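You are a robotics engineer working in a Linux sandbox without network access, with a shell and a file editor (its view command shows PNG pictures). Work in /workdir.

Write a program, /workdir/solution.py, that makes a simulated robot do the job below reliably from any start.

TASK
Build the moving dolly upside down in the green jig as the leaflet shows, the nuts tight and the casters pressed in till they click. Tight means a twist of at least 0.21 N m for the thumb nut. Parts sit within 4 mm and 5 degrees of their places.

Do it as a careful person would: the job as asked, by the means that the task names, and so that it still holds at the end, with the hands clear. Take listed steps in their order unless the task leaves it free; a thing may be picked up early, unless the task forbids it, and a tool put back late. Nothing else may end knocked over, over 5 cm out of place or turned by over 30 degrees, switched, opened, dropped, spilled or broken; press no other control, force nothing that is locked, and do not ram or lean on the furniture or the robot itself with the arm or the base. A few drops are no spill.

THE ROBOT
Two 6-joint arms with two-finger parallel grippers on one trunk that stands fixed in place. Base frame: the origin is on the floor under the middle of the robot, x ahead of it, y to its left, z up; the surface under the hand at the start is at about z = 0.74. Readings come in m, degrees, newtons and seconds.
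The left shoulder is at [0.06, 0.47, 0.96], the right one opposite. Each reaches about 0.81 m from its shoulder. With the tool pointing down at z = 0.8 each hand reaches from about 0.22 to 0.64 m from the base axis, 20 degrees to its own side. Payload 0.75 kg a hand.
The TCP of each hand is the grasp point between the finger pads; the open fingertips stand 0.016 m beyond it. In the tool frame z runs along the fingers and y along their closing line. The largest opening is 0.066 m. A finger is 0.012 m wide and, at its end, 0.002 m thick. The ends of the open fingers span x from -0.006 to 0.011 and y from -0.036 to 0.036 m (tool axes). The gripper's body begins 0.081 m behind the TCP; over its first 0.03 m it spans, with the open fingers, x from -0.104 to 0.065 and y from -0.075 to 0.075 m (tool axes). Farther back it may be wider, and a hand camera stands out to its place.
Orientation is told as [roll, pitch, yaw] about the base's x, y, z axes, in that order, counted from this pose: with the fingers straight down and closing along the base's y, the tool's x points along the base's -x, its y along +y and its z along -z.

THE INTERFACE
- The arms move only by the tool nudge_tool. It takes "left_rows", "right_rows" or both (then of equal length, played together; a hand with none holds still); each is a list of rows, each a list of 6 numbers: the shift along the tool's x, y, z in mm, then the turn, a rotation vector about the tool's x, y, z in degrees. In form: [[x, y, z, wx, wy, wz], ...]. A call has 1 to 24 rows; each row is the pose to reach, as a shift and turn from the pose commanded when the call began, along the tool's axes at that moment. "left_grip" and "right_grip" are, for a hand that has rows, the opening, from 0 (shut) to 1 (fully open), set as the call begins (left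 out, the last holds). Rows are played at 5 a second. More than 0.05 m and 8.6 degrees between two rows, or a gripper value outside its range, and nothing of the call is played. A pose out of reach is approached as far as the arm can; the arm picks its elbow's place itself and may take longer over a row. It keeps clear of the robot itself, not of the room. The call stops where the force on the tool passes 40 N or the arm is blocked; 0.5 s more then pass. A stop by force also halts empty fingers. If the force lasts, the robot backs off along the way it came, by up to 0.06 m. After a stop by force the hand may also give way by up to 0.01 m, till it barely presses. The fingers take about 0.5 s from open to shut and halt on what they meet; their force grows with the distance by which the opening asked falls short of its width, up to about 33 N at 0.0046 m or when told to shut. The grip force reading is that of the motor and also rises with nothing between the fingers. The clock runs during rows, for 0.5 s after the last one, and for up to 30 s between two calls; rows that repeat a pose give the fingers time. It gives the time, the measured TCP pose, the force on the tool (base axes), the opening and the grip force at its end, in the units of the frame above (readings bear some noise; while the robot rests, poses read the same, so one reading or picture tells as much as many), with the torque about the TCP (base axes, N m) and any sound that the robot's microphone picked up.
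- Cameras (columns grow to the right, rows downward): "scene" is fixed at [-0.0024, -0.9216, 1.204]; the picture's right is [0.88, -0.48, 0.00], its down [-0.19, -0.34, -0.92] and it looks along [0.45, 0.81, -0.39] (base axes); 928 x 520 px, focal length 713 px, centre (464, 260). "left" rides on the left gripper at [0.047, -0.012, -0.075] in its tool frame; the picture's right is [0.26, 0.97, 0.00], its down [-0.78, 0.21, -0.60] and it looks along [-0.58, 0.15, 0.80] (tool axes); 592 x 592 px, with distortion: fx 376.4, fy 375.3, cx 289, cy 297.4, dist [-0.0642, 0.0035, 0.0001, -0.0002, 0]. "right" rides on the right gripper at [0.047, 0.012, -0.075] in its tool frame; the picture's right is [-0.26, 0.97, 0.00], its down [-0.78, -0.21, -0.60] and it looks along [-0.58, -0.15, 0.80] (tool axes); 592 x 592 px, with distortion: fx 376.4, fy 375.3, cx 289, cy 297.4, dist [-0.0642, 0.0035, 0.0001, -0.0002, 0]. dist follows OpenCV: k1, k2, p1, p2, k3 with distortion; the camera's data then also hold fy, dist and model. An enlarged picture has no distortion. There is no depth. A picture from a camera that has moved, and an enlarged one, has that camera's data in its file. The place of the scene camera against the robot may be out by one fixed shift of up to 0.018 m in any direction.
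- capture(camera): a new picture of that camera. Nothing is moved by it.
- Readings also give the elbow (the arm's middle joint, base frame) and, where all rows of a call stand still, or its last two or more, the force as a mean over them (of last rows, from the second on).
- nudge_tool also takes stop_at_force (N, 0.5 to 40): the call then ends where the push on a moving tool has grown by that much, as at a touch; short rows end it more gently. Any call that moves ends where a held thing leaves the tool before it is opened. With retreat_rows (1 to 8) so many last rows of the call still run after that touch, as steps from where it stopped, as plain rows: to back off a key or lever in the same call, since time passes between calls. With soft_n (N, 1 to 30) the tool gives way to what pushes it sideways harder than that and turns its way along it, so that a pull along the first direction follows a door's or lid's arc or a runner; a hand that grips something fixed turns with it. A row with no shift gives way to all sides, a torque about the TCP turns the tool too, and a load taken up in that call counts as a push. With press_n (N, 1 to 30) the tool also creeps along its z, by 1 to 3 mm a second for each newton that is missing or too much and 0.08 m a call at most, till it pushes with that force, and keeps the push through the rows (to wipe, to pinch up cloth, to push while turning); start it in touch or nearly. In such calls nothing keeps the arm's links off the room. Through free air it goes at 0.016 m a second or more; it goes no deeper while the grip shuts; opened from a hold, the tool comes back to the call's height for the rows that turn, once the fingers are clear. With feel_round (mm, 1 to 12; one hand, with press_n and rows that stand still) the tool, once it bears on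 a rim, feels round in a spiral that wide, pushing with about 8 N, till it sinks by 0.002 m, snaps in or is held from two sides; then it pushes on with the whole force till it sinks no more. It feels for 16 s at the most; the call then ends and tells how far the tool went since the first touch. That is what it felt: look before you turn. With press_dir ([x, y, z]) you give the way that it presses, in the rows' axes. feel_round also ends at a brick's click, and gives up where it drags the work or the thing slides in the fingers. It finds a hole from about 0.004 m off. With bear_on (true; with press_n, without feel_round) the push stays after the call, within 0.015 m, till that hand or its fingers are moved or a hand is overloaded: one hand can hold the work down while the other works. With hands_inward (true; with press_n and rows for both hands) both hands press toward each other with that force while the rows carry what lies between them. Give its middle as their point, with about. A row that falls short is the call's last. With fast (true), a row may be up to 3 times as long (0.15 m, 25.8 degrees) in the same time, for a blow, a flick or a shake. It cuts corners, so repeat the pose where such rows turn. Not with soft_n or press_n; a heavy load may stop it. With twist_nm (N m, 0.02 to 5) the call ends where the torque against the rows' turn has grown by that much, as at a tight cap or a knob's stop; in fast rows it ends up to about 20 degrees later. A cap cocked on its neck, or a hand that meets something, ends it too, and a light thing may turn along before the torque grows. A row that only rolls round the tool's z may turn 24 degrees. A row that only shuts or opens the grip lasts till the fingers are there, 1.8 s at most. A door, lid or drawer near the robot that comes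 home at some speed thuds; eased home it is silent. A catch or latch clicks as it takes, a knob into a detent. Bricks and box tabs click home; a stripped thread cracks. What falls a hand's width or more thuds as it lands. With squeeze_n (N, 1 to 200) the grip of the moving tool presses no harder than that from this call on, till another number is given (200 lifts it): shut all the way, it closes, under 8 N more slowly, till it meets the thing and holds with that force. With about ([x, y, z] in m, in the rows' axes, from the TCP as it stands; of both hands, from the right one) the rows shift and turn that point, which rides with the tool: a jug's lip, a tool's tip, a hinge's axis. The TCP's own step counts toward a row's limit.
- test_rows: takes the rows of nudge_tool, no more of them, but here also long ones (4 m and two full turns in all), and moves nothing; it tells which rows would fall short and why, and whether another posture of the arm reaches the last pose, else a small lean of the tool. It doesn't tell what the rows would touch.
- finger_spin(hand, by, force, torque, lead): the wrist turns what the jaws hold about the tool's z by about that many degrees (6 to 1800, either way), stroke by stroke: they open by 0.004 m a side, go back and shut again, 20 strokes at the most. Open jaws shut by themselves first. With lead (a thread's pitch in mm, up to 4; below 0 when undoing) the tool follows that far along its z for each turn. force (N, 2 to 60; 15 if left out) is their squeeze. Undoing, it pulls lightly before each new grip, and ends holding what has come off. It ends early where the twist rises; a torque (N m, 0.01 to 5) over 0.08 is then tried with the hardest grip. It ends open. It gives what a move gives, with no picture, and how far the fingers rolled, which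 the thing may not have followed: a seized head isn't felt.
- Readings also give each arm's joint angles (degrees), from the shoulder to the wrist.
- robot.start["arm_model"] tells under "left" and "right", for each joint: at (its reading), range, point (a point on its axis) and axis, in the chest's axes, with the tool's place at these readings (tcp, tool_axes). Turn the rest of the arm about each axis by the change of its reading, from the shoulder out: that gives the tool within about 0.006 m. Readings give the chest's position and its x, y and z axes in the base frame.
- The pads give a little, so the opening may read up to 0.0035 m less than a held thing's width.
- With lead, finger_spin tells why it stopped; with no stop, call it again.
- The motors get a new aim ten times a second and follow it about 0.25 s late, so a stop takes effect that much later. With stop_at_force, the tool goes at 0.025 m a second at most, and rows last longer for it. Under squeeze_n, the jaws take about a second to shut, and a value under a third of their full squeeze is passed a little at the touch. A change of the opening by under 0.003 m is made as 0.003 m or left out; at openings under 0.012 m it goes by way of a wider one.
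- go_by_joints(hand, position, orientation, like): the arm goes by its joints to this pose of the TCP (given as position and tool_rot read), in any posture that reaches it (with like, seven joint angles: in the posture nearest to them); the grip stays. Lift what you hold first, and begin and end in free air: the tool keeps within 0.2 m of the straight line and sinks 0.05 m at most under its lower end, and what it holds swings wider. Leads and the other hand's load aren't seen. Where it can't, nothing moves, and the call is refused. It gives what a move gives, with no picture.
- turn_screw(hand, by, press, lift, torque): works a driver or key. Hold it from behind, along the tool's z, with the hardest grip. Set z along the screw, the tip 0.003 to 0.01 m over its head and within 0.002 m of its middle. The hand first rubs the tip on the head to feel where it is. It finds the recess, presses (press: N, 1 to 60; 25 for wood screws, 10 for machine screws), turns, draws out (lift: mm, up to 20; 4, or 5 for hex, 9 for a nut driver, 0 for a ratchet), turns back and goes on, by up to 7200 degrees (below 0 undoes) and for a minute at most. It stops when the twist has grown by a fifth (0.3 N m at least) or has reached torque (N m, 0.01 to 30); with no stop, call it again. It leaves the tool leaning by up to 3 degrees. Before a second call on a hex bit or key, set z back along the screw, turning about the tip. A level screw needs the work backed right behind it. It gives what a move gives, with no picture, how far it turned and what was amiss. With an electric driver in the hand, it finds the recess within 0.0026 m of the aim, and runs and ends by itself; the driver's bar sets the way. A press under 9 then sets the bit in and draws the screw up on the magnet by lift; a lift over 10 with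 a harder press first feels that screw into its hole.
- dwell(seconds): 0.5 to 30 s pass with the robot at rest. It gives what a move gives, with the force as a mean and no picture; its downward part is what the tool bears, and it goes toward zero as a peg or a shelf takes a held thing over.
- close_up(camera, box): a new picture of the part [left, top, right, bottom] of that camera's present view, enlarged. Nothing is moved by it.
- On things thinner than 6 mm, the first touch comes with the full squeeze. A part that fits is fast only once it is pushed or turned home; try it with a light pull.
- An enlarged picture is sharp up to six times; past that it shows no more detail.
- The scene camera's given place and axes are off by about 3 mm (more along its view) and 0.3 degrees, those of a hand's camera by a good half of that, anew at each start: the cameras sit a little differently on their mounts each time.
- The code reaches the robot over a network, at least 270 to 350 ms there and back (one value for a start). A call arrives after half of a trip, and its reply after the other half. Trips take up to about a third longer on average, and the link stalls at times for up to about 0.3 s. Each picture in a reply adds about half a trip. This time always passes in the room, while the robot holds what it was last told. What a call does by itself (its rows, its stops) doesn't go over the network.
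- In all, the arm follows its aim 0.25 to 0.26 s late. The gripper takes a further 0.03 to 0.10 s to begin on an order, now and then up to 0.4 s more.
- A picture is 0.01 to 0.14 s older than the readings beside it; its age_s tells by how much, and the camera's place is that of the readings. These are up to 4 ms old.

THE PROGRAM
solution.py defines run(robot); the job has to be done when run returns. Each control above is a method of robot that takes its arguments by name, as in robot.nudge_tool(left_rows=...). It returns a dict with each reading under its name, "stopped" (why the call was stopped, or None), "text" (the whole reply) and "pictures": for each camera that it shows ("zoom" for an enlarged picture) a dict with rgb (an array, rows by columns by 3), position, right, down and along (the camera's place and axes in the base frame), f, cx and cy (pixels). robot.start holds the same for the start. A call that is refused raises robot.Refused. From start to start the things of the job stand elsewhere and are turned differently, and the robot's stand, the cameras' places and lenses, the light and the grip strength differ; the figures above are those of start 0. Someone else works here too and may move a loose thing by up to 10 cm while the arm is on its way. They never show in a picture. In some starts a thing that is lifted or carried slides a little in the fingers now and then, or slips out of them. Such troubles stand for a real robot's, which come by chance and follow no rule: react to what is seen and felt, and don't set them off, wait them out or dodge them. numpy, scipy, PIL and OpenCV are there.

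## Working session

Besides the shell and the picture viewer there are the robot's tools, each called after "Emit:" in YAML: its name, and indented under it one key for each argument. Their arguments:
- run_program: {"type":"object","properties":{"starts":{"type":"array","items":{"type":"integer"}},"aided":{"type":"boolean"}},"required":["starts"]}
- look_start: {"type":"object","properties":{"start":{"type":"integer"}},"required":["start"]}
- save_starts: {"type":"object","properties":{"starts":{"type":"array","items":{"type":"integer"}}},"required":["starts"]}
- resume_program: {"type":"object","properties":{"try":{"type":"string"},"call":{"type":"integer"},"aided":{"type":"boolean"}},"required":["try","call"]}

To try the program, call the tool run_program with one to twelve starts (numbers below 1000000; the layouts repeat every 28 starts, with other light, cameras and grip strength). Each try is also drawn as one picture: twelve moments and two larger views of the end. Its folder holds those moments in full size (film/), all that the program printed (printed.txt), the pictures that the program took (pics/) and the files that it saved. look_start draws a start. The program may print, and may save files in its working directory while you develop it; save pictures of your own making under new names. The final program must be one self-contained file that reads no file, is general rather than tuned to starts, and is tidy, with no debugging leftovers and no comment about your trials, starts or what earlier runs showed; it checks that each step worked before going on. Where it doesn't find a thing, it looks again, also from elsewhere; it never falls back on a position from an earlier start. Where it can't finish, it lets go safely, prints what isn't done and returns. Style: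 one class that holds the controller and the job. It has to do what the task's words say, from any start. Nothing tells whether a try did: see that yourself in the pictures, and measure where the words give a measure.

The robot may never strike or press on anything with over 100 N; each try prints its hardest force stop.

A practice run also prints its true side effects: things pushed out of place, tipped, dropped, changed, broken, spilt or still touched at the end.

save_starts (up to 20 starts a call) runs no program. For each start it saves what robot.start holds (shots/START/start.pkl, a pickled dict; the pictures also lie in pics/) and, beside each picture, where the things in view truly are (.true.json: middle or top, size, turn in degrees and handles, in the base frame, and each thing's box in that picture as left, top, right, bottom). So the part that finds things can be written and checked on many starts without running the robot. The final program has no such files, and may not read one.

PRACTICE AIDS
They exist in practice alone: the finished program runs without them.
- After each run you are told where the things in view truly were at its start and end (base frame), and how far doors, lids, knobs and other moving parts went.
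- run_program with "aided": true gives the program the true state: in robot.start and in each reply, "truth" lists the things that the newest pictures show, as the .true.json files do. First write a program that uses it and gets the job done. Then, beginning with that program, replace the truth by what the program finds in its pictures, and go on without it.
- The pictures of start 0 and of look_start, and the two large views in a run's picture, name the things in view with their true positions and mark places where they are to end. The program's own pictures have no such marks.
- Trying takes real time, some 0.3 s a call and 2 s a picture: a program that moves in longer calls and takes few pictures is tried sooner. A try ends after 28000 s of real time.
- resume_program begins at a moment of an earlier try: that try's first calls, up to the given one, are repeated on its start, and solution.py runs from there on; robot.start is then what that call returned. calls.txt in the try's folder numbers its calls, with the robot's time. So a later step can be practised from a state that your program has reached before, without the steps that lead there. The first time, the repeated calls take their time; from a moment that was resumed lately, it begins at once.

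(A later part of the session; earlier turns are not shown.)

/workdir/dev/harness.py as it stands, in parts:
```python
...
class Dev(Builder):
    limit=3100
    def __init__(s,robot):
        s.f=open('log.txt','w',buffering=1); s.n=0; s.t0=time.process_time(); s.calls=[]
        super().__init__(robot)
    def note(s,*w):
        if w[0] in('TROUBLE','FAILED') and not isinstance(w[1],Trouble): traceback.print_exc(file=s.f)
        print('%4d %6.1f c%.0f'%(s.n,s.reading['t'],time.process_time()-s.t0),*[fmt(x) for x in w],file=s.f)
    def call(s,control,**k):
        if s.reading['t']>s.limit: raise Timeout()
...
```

```bash
cd /workdir; cp -r dev/src dev/src_039; sed -i 's/    limit=3100/    limit=3400/' dev/harness.py; df -h /workdir | tail -1; du -sh runs
```

```text
/dev/vda        252G   11G   71G  14% /
9.2G	runs
```

Emit:
run_program:
  starts: [26,27,28,30,32,33,37,40,41,44,45,46]

```text
start 26: the program ran to its end; ended at 2397 s after 996 calls; force stops 1, the hardest at 40 N; side effects: none; picture: runs/039_start26/film.png
truly, at the start (base frame, m): middle slat middle [0.617, -0.054, 0.759], turned 5.0 degrees; carpeted rail middle [0.378, -0.298, 0.767], turned -96.0 degrees; long board middle [0.426, 0.157, 0.749], turned 1.0 degrees; carpeted rail middle [0.62, 0.304, 0.767], turned -94.0 degrees; long board middle [0.46, 0.225, 0.749], turned 0.0 degrees; washer middle [0.36, -0.493, 0.757], turned -90.0 degrees; washer middle [0.435, -0.498, 0.753], turned -92.0 degrees; washer middle [0.496, -0.498, 0.753], turned -93.0 degrees; washer middle [0.54, -0.493, 0.757], turned -90.0 degrees; thumb nut middle [0.67, -0.334, 0.747], turned -24.0 degrees; caster middle [0.301, -0.122, 0.755], turned 173.0 degrees; thumb nut middle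 [0.603, -0.438, 0.747], turned 14.0 degrees; caster middle [0.288, -0.489, 0.755], turned 2.0 degrees; thumb nut middle [0.609, -0.236, 0.747], turned 148.0 degrees; caster middle [0.41, -0.455, 0.76], turned -142.0 degrees; thumb nut middle [0.583, -0.299, 0.747], turned 128.0 degrees
truly, at the end (base frame, m): middle slat middle [0.445, -0.078, 0.771], turned 90.0 degrees; carpeted rail middle [0.446, -0.177, 0.779], turned -90.0 degrees; long board middle [0.523, -0.077, 0.783], turned -90.0 degrees; carpeted rail middle [0.445, 0.023, 0.779], turned -90.0 degrees; long board middle [0.367, -0.078, 0.783], turned 91.0 degrees; washer middle [0.367, 0.022, 0.793], turned -165.0 degrees; washer middle [0.367, -0.177, 0.793], turned -69.0 degrees; washer middle [0.524, -0.177, 0.793], turned -77.0 degrees; washer middle [0.523, 0.022, 0.793], turned -69.0 degrees; thumb nut middle [0.524, -0.177, 0.801], turned -44.0 degrees; caster middle [0.522, 0.062, 0.808], turned -89.0 degrees; thumb nut middle [0.368, -0.177, 0.801], turned 31.0 degrees; caster middle [0.524, -0.222, 0.808], turned -90.0 degrees; thumb nut middle [0.523, 0.023, 0.801], turned 65.0 degrees; caster middle [0.366, 0.061, 0.808], turned -90.0 degrees; thumb nut middle [0.367, 0.023, 0.801], turned 175.0 degrees
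truly, parts that move: first dolly wheel turns from 0 (shut) to 360 (open) degrees: -2.4 at the start, -2.4 to -1.7 on the way, -1.7 at the end; fourth dolly wheel turns from 0 (shut) to 360 (open) degrees: 0.6 at the start, -50.1 to 0.6 on the way, -41.1 at the end; third dolly wheel turns from 0 (shut) to 360 (open) degrees: 6.6 at the start, 6.6 to 6.9 on the way, 6.9 at the end; second dolly wheel turns from 0 (shut) to 360 (open) degrees: -0 at the start, -67.6 to -0 on the way, -67.6 at the end

start 27: the program ran to its end; ended at 3402 s after 1735 calls; force stops 0; side effects: dolly caster0 is still touched; picture: runs/039_start27/film.png
truly, at the start (base frame, m): middle slat middle [0.62, -0.044, 0.759], turned 4.0 degrees; carpeted rail middle [0.393, -0.327, 0.767], turned -88.0 degrees; long board middle [0.463, 0.132, 0.749], turned 0.0 degrees; carpeted rail middle [0.514, 0.391, 0.767], turned -91.0 degrees; long board middle [0.431, 0.273, 0.749], turned -14.0 degrees; washer middle [0.36, -0.493, 0.757], turned -90.0 degrees; washer middle [0.437, -0.493, 0.753], turned -94.0 degrees; washer middle [0.48, -0.493, 0.757], turned -90.0 degrees; washer middle [0.54, -0.493, 0.757], turned -90.0 degrees; thumb nut middle [0.555, -0.457, 0.747], turned 101.0 degrees; caster middle [0.301, -0.103, 0.755], turned -44.0 degrees; thumb nut middle [0.729, -0.385, 0.747], turned -67.0 degrees; caster middle [0.261, -0.468, 0.755], turned -92.0 degrees; thumb nut middle [0.633, -0.415, 0.747], turned 13.0 degrees; caster middle [0.262, -0.251, 0.755], turned -85.0 degrees; thumb nut middle [0.607, -0.265, 0.747], turned -88.0 degrees
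truly, at the end (base frame, m): middle slat middle [0.446, -0.077, 0.771], turned 91.0 degrees; carpeted rail middle [0.446, -0.177, 0.779], turned -90.0 degrees; long board middle [0.463, 0.132, 0.749], turned 0.0 degrees; carpeted rail middle [0.445, 0.022, 0.779], turned 90.0 degrees; long board middle [0.524, -0.076, 0.783], turned 90.0 degrees; washer middle [0.36, -0.493, 0.757], turned -90.0 degrees; washer middle [0.437, -0.493, 0.753], turned -94.0 degrees; washer middle [0.48, -0.493, 0.757], turned -90.0 degrees; washer middle [0.54, -0.493, 0.757], turned -90.0 degrees; thumb nut middle [0.555, -0.457, 0.747], turned 101.0 degrees; caster middle [0.415, -0.396, 0.787], turned 30.0 degrees; thumb nut middle [0.729, -0.385, 0.747], turned -67.0 degrees; caster middle [0.261, -0.468, 0.755], turned -92.0 degrees; thumb nut middle [0.633, -0.415, 0.747], turned 13.0 degrees; caster middle [0.489, -0.401, 0.776], turned -55.0 degrees; thumb nut middle [0.607, -0.265, 0.747], turned -88.0 degrees
dev timeout

start 28: the program ran to its end; ended at 1873 s after 832 calls; force stops 0; side effects: none; picture: runs/039_start28/film.png
truly, at the start (base frame, m): middle slat middle [0.624, -0.06, 0.759], turned 1.0 degrees; carpeted rail middle [0.405, -0.306, 0.767], turned -90.0 degrees; long board middle [0.455, 0.131, 0.749], turned -2.0 degrees; carpeted rail middle [0.486, 0.363, 0.767], turned 132.0 degrees; long board middle [0.465, 0.214, 0.749], turned 1.0 degrees; washer middle [0.377, -0.494, 0.753], turned -87.0 degrees; washer middle [0.42, -0.493, 0.757], turned -90.0 degrees; washer middle [0.48, -0.493, 0.757], turned -90.0 degrees; washer middle [0.54, -0.493, 0.757], turned -90.0 degrees; thumb nut middle [0.28, -0.166, 0.747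], turned -126.0 degrees; caster middle [0.276, -0.386, 0.755], turned -15.0 degrees; thumb nut middle [0.717, -0.346, 0.747], turned -111.0 degrees; caster middle [0.407, -0.217, 0.771], turned 116.0 degrees; thumb nut middle [0.267, -0.259, 0.747], turned 3.0 degrees; caster middle [0.602, -0.494, 0.755], turned 164.0 degrees; thumb nut middle [0.642, -0.36, 0.747], turned 75.0 degrees
truly, at the end (base frame, m): middle slat middle [0.445, -0.077, 0.771], turned 90.0 degrees; carpeted rail middle [0.446, -0.177, 0.779], turned -90.0 degrees; long board middle [0.523, -0.076, 0.783], turned -89.0 degrees; carpeted rail middle [0.444, 0.023, 0.779], turned 90.0 degrees; long board middle [0.367, -0.078, 0.783], turned -90.0 degrees; washer middle [0.366, 0.022, 0.793], turned -11.0 degrees; washer middle [0.368, -0.177, 0.793], turned -22.0 degrees; washer middle [0.524, -0.176, 0.793], turned -90.0 degrees; washer middle [0.522, 0.023, 0.793], turned -92.0 degrees; thumb nut middle [0.522, 0.023, 0.801], turned 94.0 degrees; caster middle [0.367, 0.061, 0.808], turned -90.0 degrees; thumb nut middle [0.368, -0.177, 0.801], turned -151.0 degrees; caster middle [0.525, -0.222, 0.808], turned -90.0 degrees; thumb nut middle [0.366, 0.023, 0.801], turned -113.0 degrees; caster middle [0.368, -0.223, 0.808], turned -90.0 degrees; thumb nut middle [0.524, -0.177, 0.801], turned 63.0 degrees

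start 30: the program ran to its end; ended at 1929 s after 877 calls; force stops 0; side effects: none; picture: runs/039_start30/film.png
truly, at the start (base frame, m): middle slat middle [0.628, -0.096, 0.759], turned -177.0 degrees; carpeted rail middle [0.387, -0.32, 0.767], turned -83.0 degrees; long board middle [0.419, 0.115, 0.749], turned 179.0 degrees; carpeted rail middle [0.43, 0.383, 0.767], turned -108.0 degrees; long board middle [0.581, 0.245, 0.749], turned -11.0 degrees; washer middle [0.36, -0.493, 0.757], turned -90.0 degrees; washer middle [0.42, -0.491, 0.757], turned -88.0 degrees; washer middle [0.48, -0.493, 0.757], turned -90.0 degrees; washer middle [0.54, -0.493, 0.757], turned -90.0 degrees; thumb nut middle [0.625, -0.325, 0.747], turned 60.0 degrees; caster middle [0.292, -0.237, 0.755], turned 155.0 degrees; thumb nut middle [0.636, -0.251, 0.747], turned -74.0 degrees; caster middle [0.278, -0.423, 0.755], turned 162.0 degrees; thumb nut middle [0.529, -0.336, 0.747], turned 64.0 degrees; caster middle [0.594, -0.447, 0.755], turned 49.0 degrees; thumb nut middle [0.713, -0.507, 0.747], turned -4.0 degrees
truly, at the end (base frame, m): middle slat middle [0.445, -0.077, 0.771], turned -90.0 degrees; carpeted rail middle [0.446, -0.177, 0.779], turned -90.0 degrees; long board middle [0.523, -0.078, 0.783], turned -89.0 degrees; carpeted rail middle [0.444, 0.022, 0.779], turned 90.0 degrees; long board middle [0.367, -0.077, 0.783], turned -89.0 degrees; washer middle [0.366, 0.022, 0.793], turned -150.0 degrees; washer middle [0.524, -0.177, 0.793], turned -11.0 degrees; washer middle [0.522, 0.022, 0.793], turned -163.0 degrees; thumb nut middle [0.524, -0.177, 0.801], turned 67.0 degrees; caster middle [0.521, 0.061, 0.808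], turned -89.0 degrees; thumb nut middle [0.522, 0.022, 0.801], turned -152.0 degrees; caster middle [0.365, 0.061, 0.808], turned -89.0 degrees; thumb nut middle [0.366, 0.022, 0.801], turned 109.0 degrees; caster middle [0.525, -0.223, 0.808], turned -90.0 degrees; thumb nut middle [0.368, -0.177, 0.801], turned -7.0 degrees; caster middle [0.369, -0.223, 0.808], turned -90.0 degrees

start 32: the program ran to its end; ended at 1869 s after 803 calls; force stops 0; side effects: none; picture: runs/039_start32/film.png
truly, at the start (base frame, m): middle slat middle [0.616, -0.121, 0.759], turned 3.0 degrees; carpeted rail middle [0.405, -0.309, 0.767], turned 91.0 degrees; long board middle [0.469, 0.149, 0.749], turned 0.0 degrees; carpeted rail middle [0.484, 0.315, 0.767], turned -89.0 degrees; long board middle [0.489, 0.22, 0.749], turned 179.0 degrees; washer middle [0.36, -0.493, 0.757], turned -90.0 degrees; washer middle [0.42, -0.493, 0.757], turned -90.0 degrees; washer middle [0.48, -0.493, 0.757], turned -90.0 degrees; washer middle [0.54, -0.493, 0.757], turned -90.0 degrees; thumb nut middle [0.619, -0.452, 0.747], turned 24.0 degrees; caster middle [0.288, -0.18, 0.755], turned -130.0 degrees; thumb nut middle [0.636, -0.294, 0.747], turned 115.0 degrees; caster middle [0.285, -0.544, 0.753], turned 177.0 degrees; thumb nut middle [0.284, -0.46, 0.747], turned 101.0 degrees; caster middle [0.41, -0.44, 0.755], turned 52.0 degrees; thumb nut middle [0.658, -0.388, 0.747], turned 179.0 degrees
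truly, at the end (base frame, m): middle slat middle [0.445, -0.077, 0.771], turned -90.0 degrees; carpeted rail middle [0.446, -0.177, 0.779], turned 90.0 degrees; long board middle [0.523, -0.078, 0.783], turned -89.0 degrees; carpeted rail middle [0.444, 0.022, 0.779], turned 90.0 degrees; long board middle [0.367, -0.077, 0.783], turned -90.0 degrees; washer middle [0.366, 0.022, 0.793], turned -179.0 degrees; washer middle [0.368, -0.177, 0.793], turned -77.0 degrees; washer middle [0.523, -0.178, 0.793], turned -85.0 degrees; washer middle [0.522, 0.022, 0.793], turned -90.0 degrees; thumb nut middle [0.524, -0.178, 0.801], turned 31.0 degrees; caster middle [0.521, 0.061, 0.808], turned -90.0 degrees; thumb nut middle [0.522, 0.022, 0.801], turned 140.0 degrees; caster middle [0.367, -0.223, 0.808], turned -90.0 degrees; thumb nut middle [0.368, -0.177, 0.801], turned 175.0 degrees; caster middle [0.366, 0.061, 0.808], turned -90.0 degrees; thumb nut middle [0.366, 0.023, 0.801], turned -111.0 degrees

start 33: the program ran to its end; ended at 2205 s after 957 calls; force stops 0; side effects: none; picture: runs/039_start33/film.png
truly, at the start (base frame, m): middle slat middle [0.626, -0.053, 0.759], turned 0.0 degrees; carpeted rail middle [0.406, -0.295, 0.767], turned -86.0 degrees; long board middle [0.483, 0.14, 0.749], turned -2.0 degrees; carpeted rail middle [0.385, 0.303, 0.767], turned 93.0 degrees; long board middle [0.469, 0.221, 0.749], turned 0.0 degrees; washer middle [0.36, -0.493, 0.757], turned -90.0 degrees; washer middle [0.436, -0.494, 0.753], turned -88.0 degrees; washer middle [0.48, -0.493, 0.757], turned -90.0 degrees; washer middle [0.522, -0.498, 0.753], turned -86.0 degrees; thumb nut middle [0.557, -0.289, 0.747], turned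 -9.0 degrees; caster middle [0.288, -0.375, 0.755], turned -49.0 degrees; thumb nut middle [0.617, -0.218, 0.747], turned -33.0 degrees; caster middle [0.547, -0.439, 0.755], turned -108.0 degrees; thumb nut middle [0.326, -0.53, 0.747], turned -125.0 degrees; caster middle [0.689, -0.492, 0.755], turned -3.0 degrees; thumb nut middle [0.298, -0.451, 0.747], turned 177.0 degrees
truly, at the end (base frame, m): middle slat middle [0.445, -0.077, 0.771], turned 90.0 degrees; carpeted rail middle [0.446, -0.177, 0.779], turned -90.0 degrees; long board middle [0.523, -0.077, 0.783], turned -89.0 degrees; carpeted rail middle [0.444, 0.023, 0.779], turned -90.0 degrees; long board middle [0.366, -0.077, 0.783], turned -90.0 degrees; washer middle [0.366, 0.022, 0.793], turned 120.0 degrees; washer middle [0.367, -0.177, 0.793], turned -80.0 degrees; washer middle [0.522, 0.023, 0.793], turned -113.0 degrees; washer middle [0.524, -0.176, 0.793], turned 24.0 degrees; thumb nut middle [0.366, 0.023, 0.801], turned 66.0 degrees; caster middle [0.366, 0.062, 0.808], turned -90.0 degrees; thumb nut middle [0.522, 0.023, 0.801], turned 27.0 degrees; caster middle [0.525, -0.222, 0.808], turned -90.0 degrees; thumb nut middle [0.368, -0.177, 0.801], turned -145.0 degrees; caster middle [0.367, -0.222, 0.808], turned -90.0 degrees; thumb nut middle [0.524, -0.177, 0.801], turned 99.0 degrees

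start 37: the program ran to its end; ended at 1953 s after 834 calls; force stops 0; side effects: none; picture: runs/039_start37/film.png
truly, at the start (base frame, m): middle slat middle [0.627, -0.081, 0.759], turned 3.0 degrees; carpeted rail middle [0.404, -0.305, 0.767], turned -90.0 degrees; long board middle [0.476, 0.13, 0.749], turned -1.0 degrees; carpeted rail middle [0.548, 0.332, 0.767], turned -86.0 degrees; long board middle [0.523, 0.241, 0.749], turned 4.0 degrees; washer middle [0.377, -0.49, 0.753], turned -95.0 degrees; washer middle [0.42, -0.493, 0.757], turned -90.0 degrees; washer middle [0.48, -0.493, 0.757], turned -90.0 degrees; washer middle [0.54, -0.493, 0.757], turned -90.0 degrees; thumb nut middle [0.607, -0.439, 0.747], turned -56.0 degrees; caster middle [0.288, -0.19, 0.755], turned -20.0 degrees; thumb nut middle [0.672, -0.375, 0.747], turned -3.0 degrees; caster middle [0.28, -0.452, 0.755], turned -97.0 degrees; thumb nut middle [0.674, -0.444, 0.747], turned 75.0 degrees; caster middle [0.594, -0.286, 0.755], turned -109.0 degrees; thumb nut middle [0.653, -0.512, 0.747], turned -46.0 degrees
truly, at the end (base frame, m): middle slat middle [0.445, -0.077, 0.771], turned 90.0 degrees; carpeted rail middle [0.445, -0.177, 0.779], turned -90.0 degrees; long board middle [0.522, -0.077, 0.783], turned -90.0 degrees; carpeted rail middle [0.445, 0.022, 0.779], turned 90.0 degrees; long board middle [0.367, -0.077, 0.783], turned -90.0 degrees; washer middle [0.367, 0.023, 0.793], turned -51.0 degrees; washer middle [0.367, -0.177, 0.793], turned -93.0 degrees; washer middle [0.522, 0.022, 0.793], turned -114.0 degrees; thumb nut middle [0.367, 0.023, 0.801], turned 34.0 degrees; caster middle [0.522, 0.061, 0.808], turned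 -90.0 degrees; thumb nut middle [0.523, 0.022, 0.801], turned -39.0 degrees; caster middle [0.523, -0.223, 0.808], turned -90.0 degrees; thumb nut middle [0.523, -0.178, 0.801], turned 66.0 degrees; caster middle [0.367, 0.061, 0.808], turned -90.0 degrees; thumb nut middle [0.367, -0.177, 0.801], turned -3.0 degrees; caster middle [0.368, -0.223, 0.808], turned -90.0 degrees
/workdir/dev/job.py:1848: UserWarning: Gimbal lock detected. Setting third angle to zero since it is not possible to uniquely determine all angles.
  self.note("fetch", thing.kind, arm.name, grip, width, ends[0])

start 40: the program ran to its end; ended at 2082 s after 916 calls; force stops 1, the hardest at 52 N; side effects: none; picture: runs/039_start40/film.png
truly, at the start (base frame, m): middle slat middle [0.627, -0.082, 0.759], turned 0.0 degrees; carpeted rail middle [0.405, -0.306, 0.767], turned -90.0 degrees; long board middle [0.453, 0.141, 0.749], turned 2.0 degrees; carpeted rail middle [0.447, 0.378, 0.767], turned -94.0 degrees; long board middle [0.455, 0.265, 0.749], turned 2.0 degrees; washer middle [0.36, -0.493, 0.757], turned -90.0 degrees; washer middle [0.42, -0.493, 0.757], turned -90.0 degrees; washer middle [0.48, -0.493, 0.757], turned -90.0 degrees; washer middle [0.541, -0.492, 0.757], turned -93.0 degrees; thumb nut middle [0.64, -0.367, 0.747], turned 55.0 degrees; caster middle [0.289, -0.132, 0.755], turned -16.0 degrees; thumb nut middle [0.65, -0.31, 0.747], turned -115.0 degrees; caster middle [0.274, -0.388, 0.755], turned 133.0 degrees; thumb nut middle [0.656, -0.515, 0.747], turned 115.0 degrees; caster middle [0.555, -0.342, 0.755], turned 42.0 degrees; thumb nut middle [0.621, -0.454, 0.747], turned -65.0 degrees
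truly, at the end (base frame, m): middle slat middle [0.445, -0.078, 0.771], turned 90.0 degrees; carpeted rail middle [0.446, -0.178, 0.779], turned -90.0 degrees; long board middle [0.523, -0.078, 0.783], turned -89.0 degrees; carpeted rail middle [0.444, 0.022, 0.779], turned 90.0 degrees; long board middle [0.367, -0.077, 0.783], turned -89.0 degrees; washer middle [0.366, 0.022, 0.793], turned 105.0 degrees; washer middle [0.368, -0.177, 0.793], turned -150.0 degrees; washer middle [0.522, 0.022, 0.793], turned -114.0 degrees; thumb nut middle [0.366, 0.022, 0.801], turned 102.0 degrees; caster middle [0.521, 0.06, 0.808], turned -89.0 degrees; thumb nut middle [0.522, 0.022, 0.801], turned -106.0 degrees; caster middle [0.526, -0.224, 0.808], turned -90.0 degrees; thumb nut middle [0.368, -0.177, 0.801], turned 173.0 degrees; caster middle [0.365, 0.061, 0.808], turned -90.0 degrees; caster middle [0.369, -0.223, 0.808], turned -90.0 degrees; candle middle [0.335, 0.477, 0.777], turned -90.0 degrees

start 41: the program ran to its end; ended at 1530 s after 675 calls; force stops 2, the hardest at 40 N; side effects: none; picture: runs/039_start41/film.png
truly, at the start (base frame, m): middle slat middle [0.617, -0.112, 0.759], turned 1.0 degrees; carpeted rail middle [0.403, -0.299, 0.767], turned -92.0 degrees; long board middle [0.448, 0.128, 0.749], turned 0.0 degrees; carpeted rail middle [0.436, 0.31, 0.767], turned -83.0 degrees; long board middle [0.502, 0.223, 0.749], turned -2.0 degrees; washer middle [0.36, -0.493, 0.757], turned -90.0 degrees; washer middle [0.42, -0.493, 0.757], turned -90.0 degrees; washer middle [0.462, -0.493, 0.753], turned -96.0 degrees; washer middle [0.54, -0.493, 0.757], turned -88.0 degrees; thumb nut middle [0.618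, -0.457, 0.747], turned -90.0 degrees; caster middle [0.299, -0.137, 0.755], turned -37.0 degrees; thumb nut middle [0.579, -0.282, 0.747], turned -76.0 degrees; caster middle [0.561, -0.355, 0.755], turned 75.0 degrees; thumb nut middle [0.378, -0.453, 0.747], turned 60.0 degrees; caster middle [0.256, -0.454, 0.755], turned 18.0 degrees; thumb nut middle [0.684, -0.336, 0.747], turned -66.0 degrees
truly, at the end (base frame, m): middle slat middle [0.446, -0.078, 0.771], turned 90.0 degrees; carpeted rail middle [0.446, -0.174, 0.784], turned -93.0 degrees; long board middle [0.623, -0.001, 0.77], turned -70.0 degrees; carpeted rail middle [0.518, 0.064, 0.791], turned 110.0 degrees; long board middle [0.413, -0.057, 0.816], turned -110.0 degrees; washer middle [0.45, 0.036, 0.819], turned 101.0 degrees; washer middle [0.386, -0.157, 0.831], turned -47.0 degrees; washer middle [0.679, 0.156, 0.752], turned 93.0 degrees; washer middle [0.592, 0.092, 0.791], turned -98.0 degrees; thumb nut middle [0.618, -0.457, 0.747], turned -90.0 degrees; caster middle [0.299, -0.137, 0.755], turned -37.0 degrees; thumb nut middle [0.594, 0.091, 0.799], turned -143.0 degrees; caster middle [0.561, -0.355, 0.755], turned 75.0 degrees; thumb nut middle [0.378, -0.453, 0.747], turned 60.0 degrees; caster middle [0.256, -0.454, 0.755], turned 18.0 degrees; thumb nut middle [0.684, -0.336, 0.747], turned -66.0 degrees
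Stopped: the left arm was stopped: stopped in row 3 (left hand): the arm was blocked; the commanded pose is now the measured one. Not done: the nuts; the casters.
While clearing the hands: the left arm was stopped: stopped in row 3 (left hand): the held thing left the tool; the commanded pose is now the measured one.

start 44: the program ran to its end; ended at 1989 s after 863 calls; force stops 3, the hardest at 40 N; side effects: none; picture: runs/039_start44/film.png
truly, at the start (base frame, m): middle slat middle [0.62, -0.102, 0.759], turned -6.0 degrees; carpeted rail middle [0.387, -0.291, 0.767], turned -91.0 degrees; long board middle [0.482, 0.132, 0.749], turned 3.0 degrees; carpeted rail middle [0.398, 0.349, 0.767], turned -90.0 degrees; long board middle [0.584, 0.237, 0.749], turned -170.0 degrees; washer middle [0.36, -0.493, 0.757], turned -90.0 degrees; washer middle [0.42, -0.493, 0.757], turned -90.0 degrees; washer middle [0.48, -0.493, 0.757], turned -90.0 degrees; washer middle [0.54, -0.493, 0.757], turned -85.0 degrees; thumb nut middle [0.29, -0.16, 0.747], turned -29.0 degrees; caster middle [0.624, -0.396, 0.755], turned -25.0 degrees; thumb nut middle [0.644, -0.462, 0.747], turned 8.0 degrees; caster middle [0.4, -0.356, 0.759], turned 26.0 degrees; thumb nut middle [0.326, -0.456, 0.747], turned 58.0 degrees; caster middle [0.618, -0.292, 0.755], turned -51.0 degrees; thumb nut middle [0.535, -0.331, 0.747], turned -128.0 degrees
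truly, at the end (base frame, m): middle slat middle [0.444, -0.077, 0.771], turned 90.0 degrees; carpeted rail middle [0.445, -0.178, 0.779], turned -90.0 degrees; long board middle [0.522, -0.077, 0.783], turned -90.0 degrees; carpeted rail middle [0.445, 0.022, 0.779], turned 90.0 degrees; long board middle [0.366, -0.078, 0.783], turned 90.0 degrees; washer middle [0.366, 0.022, 0.793], turned -177.0 degrees; washer middle [0.366, -0.177, 0.793], turned -1.0 degrees; washer middle [0.523, -0.177, 0.793], turned -92.0 degrees; washer middle [0.522, 0.022, 0.793], turned -67.0 degrees; thumb nut middle [0.523, 0.022, 0.801], turned 127.0 degrees; caster middle [0.523, -0.223, 0.808], turned -90.0 degrees; thumb nut middle [0.523, -0.178, 0.801], turned 34.0 degrees; caster middle [0.366, 0.06, 0.808], turned -90.0 degrees; thumb nut middle [0.367, -0.177, 0.801], turned 69.0 degrees; caster middle [0.521, 0.061, 0.808], turned -89.0 degrees; thumb nut middle [0.367, 0.022, 0.801], turned -73.0 degrees

start 45: the program ran to its end; ended at 2832 s after 1128 calls; force stops 0; side effects: none; picture: runs/039_start45/film.png
truly, at the start (base frame, m): middle slat middle [0.611, -0.095, 0.759], turned 0.0 degrees; carpeted rail middle [0.383, -0.299, 0.767], turned -90.0 degrees; long board middle [0.484, 0.129, 0.749], turned -4.0 degrees; carpeted rail middle [0.55, 0.315, 0.767], turned -91.0 degrees; long board middle [0.473, 0.232, 0.749], turned 2.0 degrees; washer middle [0.376, -0.493, 0.753], turned -78.0 degrees; washer middle [0.42, -0.493, 0.757], turned -90.0 degrees; washer middle [0.48, -0.493, 0.757], turned -90.0 degrees; washer middle [0.54, -0.493, 0.757], turned -90.0 degrees; thumb nut middle [0.301, -0.235, 0.747], turned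 -178.0 degrees; caster middle [0.669, -0.395, 0.755], turned -35.0 degrees; thumb nut middle [0.472, -0.457, 0.747], turned 32.0 degrees; caster middle [0.27, -0.404, 0.755], turned -44.0 degrees; thumb nut middle [0.618, -0.5, 0.747], turned -82.0 degrees; caster middle [0.505, -0.311, 0.759], turned 13.0 degrees; thumb nut middle [0.618, -0.293, 0.747], turned 178.0 degrees
truly, at the end (base frame, m): middle slat middle [0.445, -0.077, 0.771], turned -90.0 degrees; carpeted rail middle [0.445, -0.177, 0.779], turned -90.0 degrees; long board middle [0.523, -0.077, 0.783], turned -89.0 degrees; carpeted rail middle [0.444, 0.023, 0.779], turned 90.0 degrees; long board middle [0.367, -0.076, 0.783], turned -90.0 degrees; washer middle [0.366, 0.024, 0.793], turned 20.0 degrees; washer middle [0.367, -0.177, 0.793], turned -42.0 degrees; washer middle [0.523, -0.178, 0.793], turned -33.0 degrees; washer middle [0.522, 0.023, 0.793], turned -90.0 degrees; thumb nut middle [0.522, 0.022, 0.801], turned -124.0 degrees; caster middle [0.521, 0.061, 0.808], turned -89.0 degrees; thumb nut middle [0.523, -0.178, 0.801], turned 68.0 degrees; caster middle [0.366, 0.062, 0.808], turned -90.0 degrees; thumb nut middle [0.367, -0.177, 0.801], turned -41.0 degrees; caster middle [0.368, -0.222, 0.808], turned -90.0 degrees; thumb nut middle [0.366, 0.023, 0.801], turned -64.0 degrees

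start 46: the program ran to its end; ended at 2185 s after 924 calls; force stops 0; side effects: none; picture: runs/039_start46/film.png
truly, at the start (base frame, m): middle slat middle [0.621, -0.078, 0.759], turned 0.0 degrees; carpeted rail middle [0.396, -0.299, 0.767], turned -100.0 degrees; long board middle [0.471, 0.145, 0.749], turned 0.0 degrees; carpeted rail middle [0.47, 0.312, 0.767], turned -79.0 degrees; long board middle [0.45, 0.212, 0.749], turned 0.0 degrees; washer middle [0.36, -0.493, 0.757], turned -90.0 degrees; washer middle [0.42, -0.493, 0.757], turned -90.0 degrees; washer middle [0.48, -0.493, 0.757], turned -90.0 degrees; washer middle [0.523, -0.489, 0.753], turned -86.0 degrees; thumb nut middle [0.603, -0.283, 0.747], turned -27.0 degrees; caster middle [0.304, -0.471, 0.755], turned -113.0 degrees; thumb nut middle [0.589, -0.337, 0.747], turned -144.0 degrees; caster middle [0.288, -0.401, 0.755], turned 177.0 degrees; thumb nut middle [0.6, -0.225, 0.747], turned 141.0 degrees; caster middle [0.693, -0.341, 0.755], turned 71.0 degrees; thumb nut middle [0.606, -0.454, 0.747], turned 92.0 degrees
truly, at the end (base frame, m): middle slat middle [0.445, -0.078, 0.771], turned 90.0 degrees; carpeted rail middle [0.446, -0.177, 0.779], turned -90.0 degrees; long board middle [0.523, -0.078, 0.783], turned -89.0 degrees; carpeted rail middle [0.444, 0.023, 0.779], turned 90.0 degrees; long board middle [0.367, -0.077, 0.783], turned -89.0 degrees; washer middle [0.365, 0.023, 0.793], turned -180.0 degrees; washer middle [0.368, -0.177, 0.793], turned -74.0 degrees; washer middle [0.524, -0.177, 0.793], turned -16.0 degrees; washer middle [0.522, 0.022, 0.793], turned 142.0 degrees; thumb nut middle [0.366, 0.023, 0.801], turned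 -6.0 degrees; caster middle [0.369, -0.223, 0.808], turned -90.0 degrees; thumb nut middle [0.524, -0.177, 0.801], turned -150.0 degrees; caster middle [0.366, 0.061, 0.808], turned -89.0 degrees; thumb nut middle [0.522, 0.023, 0.801], turned 66.0 degrees; caster middle [0.521, 0.06, 0.808], turned -89.0 degrees; thumb nut middle [0.368, -0.177, 0.801], turned 119.0 degrees
```

```bash
cd /workdir; dev/sm 039
```

```text
== 039_start26
217|546 MARK survey; +rail; +slat; +rail; 313|743 MARK lay_bars; +board; +board; 395|920 MARK lay_boards; 395|920 clear caster <-37.9 -363.3 12.5 | -52.9 20.1 -143.5>; +washer; +washer; +washer; +washer; 492|1102 MARK lay_washers; 511|1149 !left arm was stopped: force on tool passed its limit at 40 N; +nut; +nut; +nut; +nut; 750|1839 MARK screw_nuts; ~snap; +caster; ~snap; +caster; ~snap; +caster; ~snap; +caster; 995|2392 MARK press_casters; 
== 039_start27
121|316 MARK survey; +rail; +slat; +rail; 216|495 MARK lay_bars; 216|495 clear caster <96.5 -162.9 16.9 | 93.7 -0.2 -0.5>; +board; 294|662 clear caster <-135.7 -11.9 16.6 | 93.8 -4.1 -43.4>; 330|742 clear caster <-166.7 -169.2 16.6 | 94.7 -0.6 -84.4>; 366|826 clear caster <44.6 -318.0 20.4 | -0.3 -0.2 59.8>; 384|859 clear caster <-107.3 -320.7 20.1 | 0.2 -0.2 -135.2>; 403|898 clear caster <-32.7 -319.7 19.5 | 0.0 -1.0 89.9>; 422|936 clear caster <42.8 -319.8 20.4 | 0.4 0.5 -104.7>; 440|969 clear caster <-106.6 -319.9 19.8 | -0.0 0.3 36.6>; 458|1004 clear caster <-32.3 -320.8 20.0 | 0.0 0.4 -121.2>; 478|1045 clear caster <43.0 -320.6 20.1 | 0.2 0.5 57.1>; 496|1078 clear caster <-107.8 -320.7 19.8 | 0.0 0.2 15.0>; 514|1112 clear caster <-32.4 -320.8 19.6 | -0.3 0.2 89.5>; 532|1148 clear caster <42.4 -320.6 20.1 | 0.3 0.1 -29.8>; 550|1180 clear caster <-107.6 -320.2 19.8 | 0.3 0.3 15.0>;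 568|1214 clear caster <-32.2 -320.3 19.9 | 0.5 0.5 -49.8>; 586|1247 !no arm can take board where it has to go; 595|1266 clear caster <42.8 -320.2 20.4 | 0.2 0.1 -32.2>; 614|1303 clear caster <-107.5 -320.8 19.6 | 0.2 0.2 14.8>; 632|1338 clear caster <-31.9 -320.3 19.9 | 0.5 0.5 -44.2>; 650|1371 clear caster <42.6 -320.0 20.4 | 0.4 0.1 -29.4>; 668|1403 clear caster <-107.7 -319.8 19.9 | 0.1 0.3 14.7>; 686|1438 clear caster <-31.9 -320.2 19.9 | -0.0 0.4 -60.5>; 704|1471 clear caster <42.6 -319.7 20.4 | 0.1 0.2 -28.7>; 724|1505 clear caster <-107.7 -320.0 19.5 | 0.2 0.1 14.9>; 742|1539 clear caster <-32.7 -320.5 20.1 | -0.1 0.1 -45.6>; 760|1571 clear caster <42.8 -320.7 20.0 | 0.3 0.2 -29.2>; 780|1605 clear caster <-107.7 -320.7 19.5 | 0.2 0.2 15.3>; 798|1640 clear caster <-32.5 -320.0 19.9 | -0.2 0.4 -46.0>; 816|1672 clear caster <42.7 -320.2 20.1 | 0.4 0.2 -29.5>; 834|1704 clear caster <-107.0 -320.0 19.6 | -0.2 0.2 20.2>; 852|1739 !no arm can take board where it has to go; 852|1739 clear caster <-32.3 -319.4 20.0 | -0.0 0.3 -60.0>; 870|1774 clear caster <42.4 -319.9 20.3 | 0.3 -0.1 44.5>; 888|1807 clear caster <-106.6 -319.6 19.5 | 0.0 0.4 14.9>; 906|1842 clear caster <-32.0 -320.4 19.9 | -0.3 0.5 116.6>; 924|1879 clear caster <43.2 -319.6 20.4 | 0.3 0.2 -30.1>; 942|1911 clear caster <-107.8 -320.0 19.8 | 0.4 0.2 30.9>; 960|1945 clear caster <-32.3 -320.3 19.8 | 0.2 0.5 -58.9>; 978|1980 clear caster <42.6 -320.8 20.0 | 0.1 0.1 59.2>; 996|2014 clear caster <-107.4 -320.3 19.7 | 0.3 0.1 15.6>; 1014|2050 clear caster <-32.2 -321.0 19.8 | -0.0 0.3 120.0>; 1032|2087 clear caster <42.5 -320.5 20.3 | 0.4 0.4 -31.3>; 1050|2119 clear caster <-107.5 -320.1 20.0 | 0.4 0.4 17.5>; 1068|2154 clear caster <-32.6 -320.2 20.2 | 0.4 -0.1 -44.3>; 1086|2187 clear caster <42.4 -320.2 20.4 |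 0.3 0.1 -29.9>; 1104|2219 !no arm can take board where it has to go; 1113|2238 clear caster <-106.0 -320.5 19.5 | 0.2 0.1 14.9>; 1132|2277 clear caster <-32.2 -319.6 19.9 | 0.4 0.2 -44.5>; 1150|2310 clear caster <42.5 -320.8 20.2 | 0.3 0.1 -29.7>; 1168|2343 clear caster <-108.2 -320.0 19.3 | 0.2 0.3 14.8>; 1186|2377 clear caster <-32.8 -320.7 19.8 | -0.1 0.1 -60.3>; 1204|2411 clear caster <42.1 -320.2 20.1 | 0.3 0.1 -28.6>; 1222|2442 clear caster <-107.4 -320.9 19.3 | 0.2 -0.0 15.3>; 1240|2476 clear caster <-32.3 -320.7 20.2 | 0.2 0.2 -44.8>; 1258|2509 clear caster <43.1 -320.1 20.2 | 0.2 0.1 -26.6>; 1276|2541 clear caster <-106.1 -319.7 19.9 | 0.3 0.2 15.1>; 1294|2576 clear caster <-32.5 -319.0 19.9 | 0.4 0.0 -44.5>; 1312|2608 clear caster <43.0 -319.8 20.2 | 0.6 0.3 -30.3>; 1330|2640 clear caster <-107.3 -321.0 19.4 | 0.2 0.2 14.8>; 1348|2673 clear caster <-32.2 -321.2 19.7 | -0.2 -1.1 -45.5>; 1366|2706 !no arm can take board where it has to go; 1366|2706 clear caster <42.2 -320.1 20.4 | 0.4 0.2 -29.9>; 1384|2739 clear caster <-106.7 -319.8 19.6 | 0.1 0.1 15.0>; 1402|2775 clear caster <-32.0 -319.9 19.8 | 0.3 -0.1 -59.4>; 1420|2808 clear caster <42.3 -320.3 20.6 | 0.3 0.2 -30.2>; 1438|2841 clear caster <-106.7 -320.3 19.7 | -0.8 0.1 18.8>; 1456|2875 clear caster <-32.2 -319.5 20.1 | 0.4 0.1 -58.9>; 1474|2910 clear caster <42.1 -320.3 19.8 | 0.3 -0.1 44.9>; 1492|2942 clear caster <-107.5 -320.7 19.9 | 0.2 0.0 15.3>; 1510|2976 clear caster <-31.3 -321.1 19.9 | -0.3 0.5 89.1>; 1528|3013 clear caster <42.6 -320.4 20.2 | 0.1 0.1 -30.5>; 1546|3046 clear caster <-107.6 -320.5 19.6 | 0.3 -0.1 15.3>; 1564|3080 clear caster <-31.6 -320.4 19.9 | 0.4 -1.3 -59.3>; 1582|3114 clear caster <42.4 -320.6 20.6 | 0.1 0.1 -30.3>; 1600|3148 clear caster <-107.6 -319.9 19.8 | 0.2 0.2 15.5>;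 1622|3193 !no arm can take board where it has to go; 1631|3213 clear caster <-32.2 -319.9 20.2 | 0.7 0.4 -104.1>; 1650|3254 clear caster <-107.7 -320.8 19.7 | 0.4 0.0 15.0>; 1668|3285 clear caster <-32.7 -320.5 20.1 | 0.4 0.1 30.2>; 1686|3316 clear caster <-107.4 -320.4 19.6 | 0.4 0.1 15.7>; 1704|3347 clear caster <-31.8 -321.2 19.7 | 0.2 0.1 29.6>; 1722|3377 clear caster <-107.2 -320.5 19.6 | 0.2 0.1 14.9>; 
== 039_start28
74|170 MARK survey; 74|170 clear caster <-32.8 -152.9 23.8 | 5.6 52.2 115.5>; +rail; +slat; +rail; 192|383 MARK lay_bars; +board; +board; 277|569 MARK lay_boards; +washer; +washer; +washer; +washer; 362|718 MARK lay_washers; +nut; +nut; +nut; +nut; 619|1418 MARK screw_nuts; ~snap; +caster; ~snap; +caster; ~snap; +caster; ~snap; +caster; 831|1868 MARK press_casters; 
== 039_start30
66|135 MARK survey; +rail; +slat; +rail; 155|306 MARK lay_bars; +board; +board; 237|468 MARK lay_boards; +washer; +washer; +washer; +washer; 328|627 MARK lay_washers; 356|686 !nut is not on its stud; +nut; +nut; +nut; +nut; 622|1381 MARK screw_nuts; ~snap; +caster; ~snap; +caster; ~snap; +caster; ~snap; +caster; 876|1923 MARK press_casters; 
== 039_start32
73|172 MARK survey; +rail; +slat; +rail; 151|326 MARK lay_bars; +board; +board; 230|491 MARK lay_boards; +washer; +washer; +washer; +washer; 307|633 MARK lay_washers; +nut; +nut; +nut; +nut; 553|1321 MARK screw_nuts; ~snap; +caster; ~snap; +caster; ~snap; +caster; ~snap; +caster; 802|1863 MARK press_casters; 
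== 039_start33
66|138 MARK survey; +rail; +slat; +rail; 183|356 MARK lay_bars; +board; +board; 264|533 MARK lay_boards; +washer; +washer; +washer; +washer; 350|699 MARK lay_washers; +nut; +nut; +nut; +nut; 613|1441 MARK screw_nuts; 623|1465 !right arm was stopped: held thing left tool; commanded pose ; ~snap; +caster; 723|1687 !right arm was stopped: held thing left tool; commanded pose ; 755|1763 !fingers missed caster; ~snap; +caster; 833|1939 !right arm was stopped: held thing left tool; commanded pose ; ~snap; +caster; ~snap; +caster; 956|2199 MARK press_casters; 
== 039_start37
66|138 MARK survey; +rail; +slat; +rail; 179|360 MARK lay_bars; +board; +board; 264|543 MARK lay_boards; +washer; +washer; +washer; +washer; 344|694 MARK lay_washers; +nut; +nut; +nut; +nut; 586|1395 MARK screw_nuts; ~snap; +caster; ~snap; +caster; ~snap; +caster; ~snap; +caster; 833|1948 MARK press_casters; 
== 039_start40
66|139 MARK survey; +rail; +slat; +rail; 167|336 MARK lay_bars; +board; +board; 248|516 MARK lay_boards; +washer; +washer; +washer; +washer; 334|677 MARK lay_washers; 472|1027 !left arm was stopped: force on tool passed its limit at 52 N; +nut; +nut; +nut; +nut; 671|1544 MARK screw_nuts; ~snap; +caster; ~snap; +caster; ~snap; +caster; ~snap; +caster; 915|2076 MARK press_casters; 
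== 039_start41
67|141 MARK survey; +rail; +slat; +rail; 166|336 MARK lay_bars; +board; 221|461 !board is not where it was; +board; 266|553 MARK lay_boards; +washer; +washer; +washer; +washer; 350|716 MARK lay_washers; 405|867 !nut is not on its stud; 460|1039 !nut is not on its stud; 482|1093 !left arm was stopped: force on tool passed its limit at 40 N; 486|1101 !left arm was stopped: arm was blocked; commanded pose is now; 524|1170 !nut does not run down tight; 565|1287 !nut does not run down tight; 601|1365 !nut is not on its stud; 621|1420 !nut is not on its stud; 665|1507 !left arm was stopped: arm was blocked; commanded pose is now; 
== 039_start44
66|138 MARK survey; +rail; 106|239 !right arm was stopped: held thing left tool; commanded pose i; +slat; +rail; 183|388 MARK lay_bars; +board; +board; 263|557 MARK lay_boards; +washer; +washer; +washer; +washer; 343|707 MARK lay_washers; 369|767 !nut is not on its stud; 427|893 !left arm was stopped: force on tool passed its limit at 40 N ; 430|897 !left arm was stopped: force on tool passed its limit at 40 N ; +nut; +nut; +nut; +nut; 696|1627 MARK screw_nuts; ~snap; +caster; ~snap; +caster; ~snap; +caster; ~snap; +caster; 862|1983 MARK press_casters; 
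== 039_start45
73|186 MARK survey; 73|186 clear caster <61.1 -249.5 17.0 | -86.6 -21.2 12.8>; 73|186 clear caster <94.3 -223.0 15.9 | 89.1 6.4 49.0>; 73|186 clear nut <172.6 -215.2 7.3 | 0.6 -0.0 -16.6>; 88|243 !caster was hemmed in; 97|266 !caster cannot be cleared away; 97|266 clear slat <166.3 -17.0 -0.5 | -0.5 -0.0 90.2>; 97|266 !slat cannot be cleared away; 97|266 clear nut <134.5 -365.4 6.6 | -0.1 -0.1 -2.8>; 112|304 !caster was hemmed in; 120|324 clear caster <92.8 -223.2 17.4 | 89.9 7.4 49.2>; 120|324 !caster cannot be cleared away; 120|324 clear slat <166.3 -17.0 -0.5 | -0.5 -0.0 90.2>; 120|324 !slat cannot be cleared away; 120|324 clear caster <92.8 -223.2 17.4 | 89.9 7.4 49.2>; 120|324 !caster cannot be cleared away; 120|324 clear slat <166.3 -17.0 -0.5 | -0.5 -0.0 90.2>; 136|385 !caster was hemmed in; 144|404 clear caster <92.8 -223.2 17.2 | 89.8 7.3 49.2>; 179|487 !caster was hemmed in; 195|533 clear caster <115.7 -319.5 20.0 | -0.4 -0.1 144.6>; 214|596 !caster was hemmed in; 285|753 !a caster is not to be found; 319|837 !rail does not go down; +rail; +slat; +rail; 425|1122 MARK lay_bars; +board; 484|1260 !board is not where it was; +board; 523|1346 MARK lay_boards; +washer; +washer; +washer; +washer; 608|1509 MARK lay_washers; +nut; +nut; +nut; +nut; 868|2238 MARK screw_nuts; ~snap; +caster; ~snap; +caster; ~snap; +caster; ~snap; +caster; 1127|2826 MARK press_casters; 
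== 039_start46
67|143 MARK survey; +rail; +slat; +rail; 168|351 MARK lay_bars; +board; 229|483 !left arm was stopped: held thing left tool; commanded pose is; +board; 268|562 MARK lay_boards; +washer; +washer; +washer; +washer; 358|730 MARK lay_washers; +nut; +nut; +nut; +nut; 630|1484 MARK screw_nuts; 641|1513 !right arm was stopped: held thing left tool; commanded pose ; 653|1551 !caster is not where it was; ~snap; +caster; 756|1816 !right arm was stopped: held thing left tool; commanded pose ; ~snap; +caster; ~snap; +caster; ~snap; +caster; 923|2179 MARK press_casters; 
```

```bash
cd /workdir; W=160 dev/lg 039_start27 | awk '$1>=290 && $1<=386' | grep -v -E 'follow|offset|over|held|tap' | head -50
```

```text
294 662s near board 0.69 <17.3 208.2 -0.5 | -5.7 0.4 0.2>
294 662s clear caster <-135.7 -11.9 16.6 | 93.8 -4.1 -43.4>
294 662s plans inf 8.47 False 0
294 662s fetch caster right <1.0 14.0 3.0 | 90.0 -84.8 0.0> 35.00 <-15.6 -214.0 16.5 | 93.5 0.0 60.0>
297 675s refit caster 0.72 340 <-135.9 -11.6 16.0 | 93.9 -3.8 -43.5> [-0.2 0.4 -0.5 | 0.23 0.11 -0.13]
301 683s closed 34.20 33.00 [-1.0 -0.5 -0.2 | -0.04 -0.10 -0.24]
303 685s bring 0.10 <-40.2 -259.8 16.5 | 93.5 0.0 165.0>
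311 702s near caster 0.63 <-40.5 -260.5 15.9 | 92.8 0.0 165.1>
311 702s plans 2.66 2.66 False 0
311 702s fetch caster right <2.1 17.8 9.6 | 172.7 -44.8 -84.8> 35.00 <-107.5 -320.3 27.2 | 0.0 0.0 0.0>
313 706s refit caster 0.66 276 <-39.8 -260.4 16.2 | 93.4 0.0 165.6> [0.8 0.2 0.3 | -0.57 0.13 0.53]
317 714s closed 33.40 32.50 [-1.0 1.0 -0.0 | -0.14 0.27 0.02]
319 716s bring 2.10 <42.5 -320.4 27.4 | 0.0 0.0 60.0>
330 742s near caster 0.59 <44.6 -318.0 20.4 | -0.3 -0.2 59.8>
330 742s clear caster <-166.7 -169.2 16.6 | 94.7 -0.6 -84.4>
330 742s plans inf 9.16 False 0
330 742s fetch caster right <1.2 14.2 6.0 | -19.4 74.1 -108.7> 35.00 <-122.9 -187.6 16.5 | 93.5 0.0 60.0>
332 751s refit caster 0.63 304 <-166.1 -168.0 16.5 | 94.9 -0.3 -84.6> [0.6 1.3 -0.1 | 0.27 -0.12 -0.14]
336 758s closed 33.80 33.10 [-0.7 1.1 0.4 | 0.01 -0.10 0.00]
338 761s bring 0.89 <-122.9 -187.6 16.5 | 93.5 0.0 60.0>
346 781s near caster 0.52 <-123.6 -186.6 16.1 | 92.9 -0.3 59.3>
346 781s plans 3.35 3.35 False 0
346 781s fetch caster right <2.1 17.8 9.6 | 172.7 -44.8 -84.8> 35.00 <-107.5 -320.3 27.2 | 0.0 0.0 0.0>
349 790s refit caster 0.67 271 <-122.4 -187.8 16.2 | 93.1 -0.1 59.4> [1.1 -1.2 0.1 | -0.12 0.24 0.16]
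353 798s closed 33.40 32.80 [-0.1 0.2 0.3 | -0.15 0.13 -0.06]
355 800s bring 1.54 <-107.5 -320.3 27.2 | 0.0 0.0 -135.0>
366 826s near caster 0.58 <-107.3 -320.7 20.1 | 0.2 -0.2 -135.2>
366 826s clear caster <44.6 -318.0 20.4 | -0.3 -0.2 59.8>
366 826s plans 0.22 0.22 False 0
366 826s fetch caster right <4.2 0.0 33.3 | 180.0 10.0 180.0> 27.00 <-32.5 -320.3 27.3 | 0.0 0.0 0.0>
368 832s refit caster 0.57 308 <43.7 -319.5 20.2 | -0.1 0.1 59.6> [-0.8 -1.5 -0.2 | -0.18 0.25 -0.20]
372 840s closed 26.20 33.20 [-0.5 -0.3 -0.8 | 0.06 -0.15 0.25]
374 842s bring 0.03 <-32.5 -320.3 27.3 | 0.0 0.0 90.0>
384 859s near caster 0.52 <-32.7 -319.7 19.5 | 0.0 -1.0 89.9>
384 859s clear caster <-107.3 -320.7 20.1 | 0.2 -0.2 -135.2>
384 859s plans 1.35 1.35 False 0
384 859s fetch caster right <4.2 0.0 33.3 | 180.0 10.0 180.0> 27.00 <42.5 -320.4 27.4 | 0.0 0.0 0.0>
```

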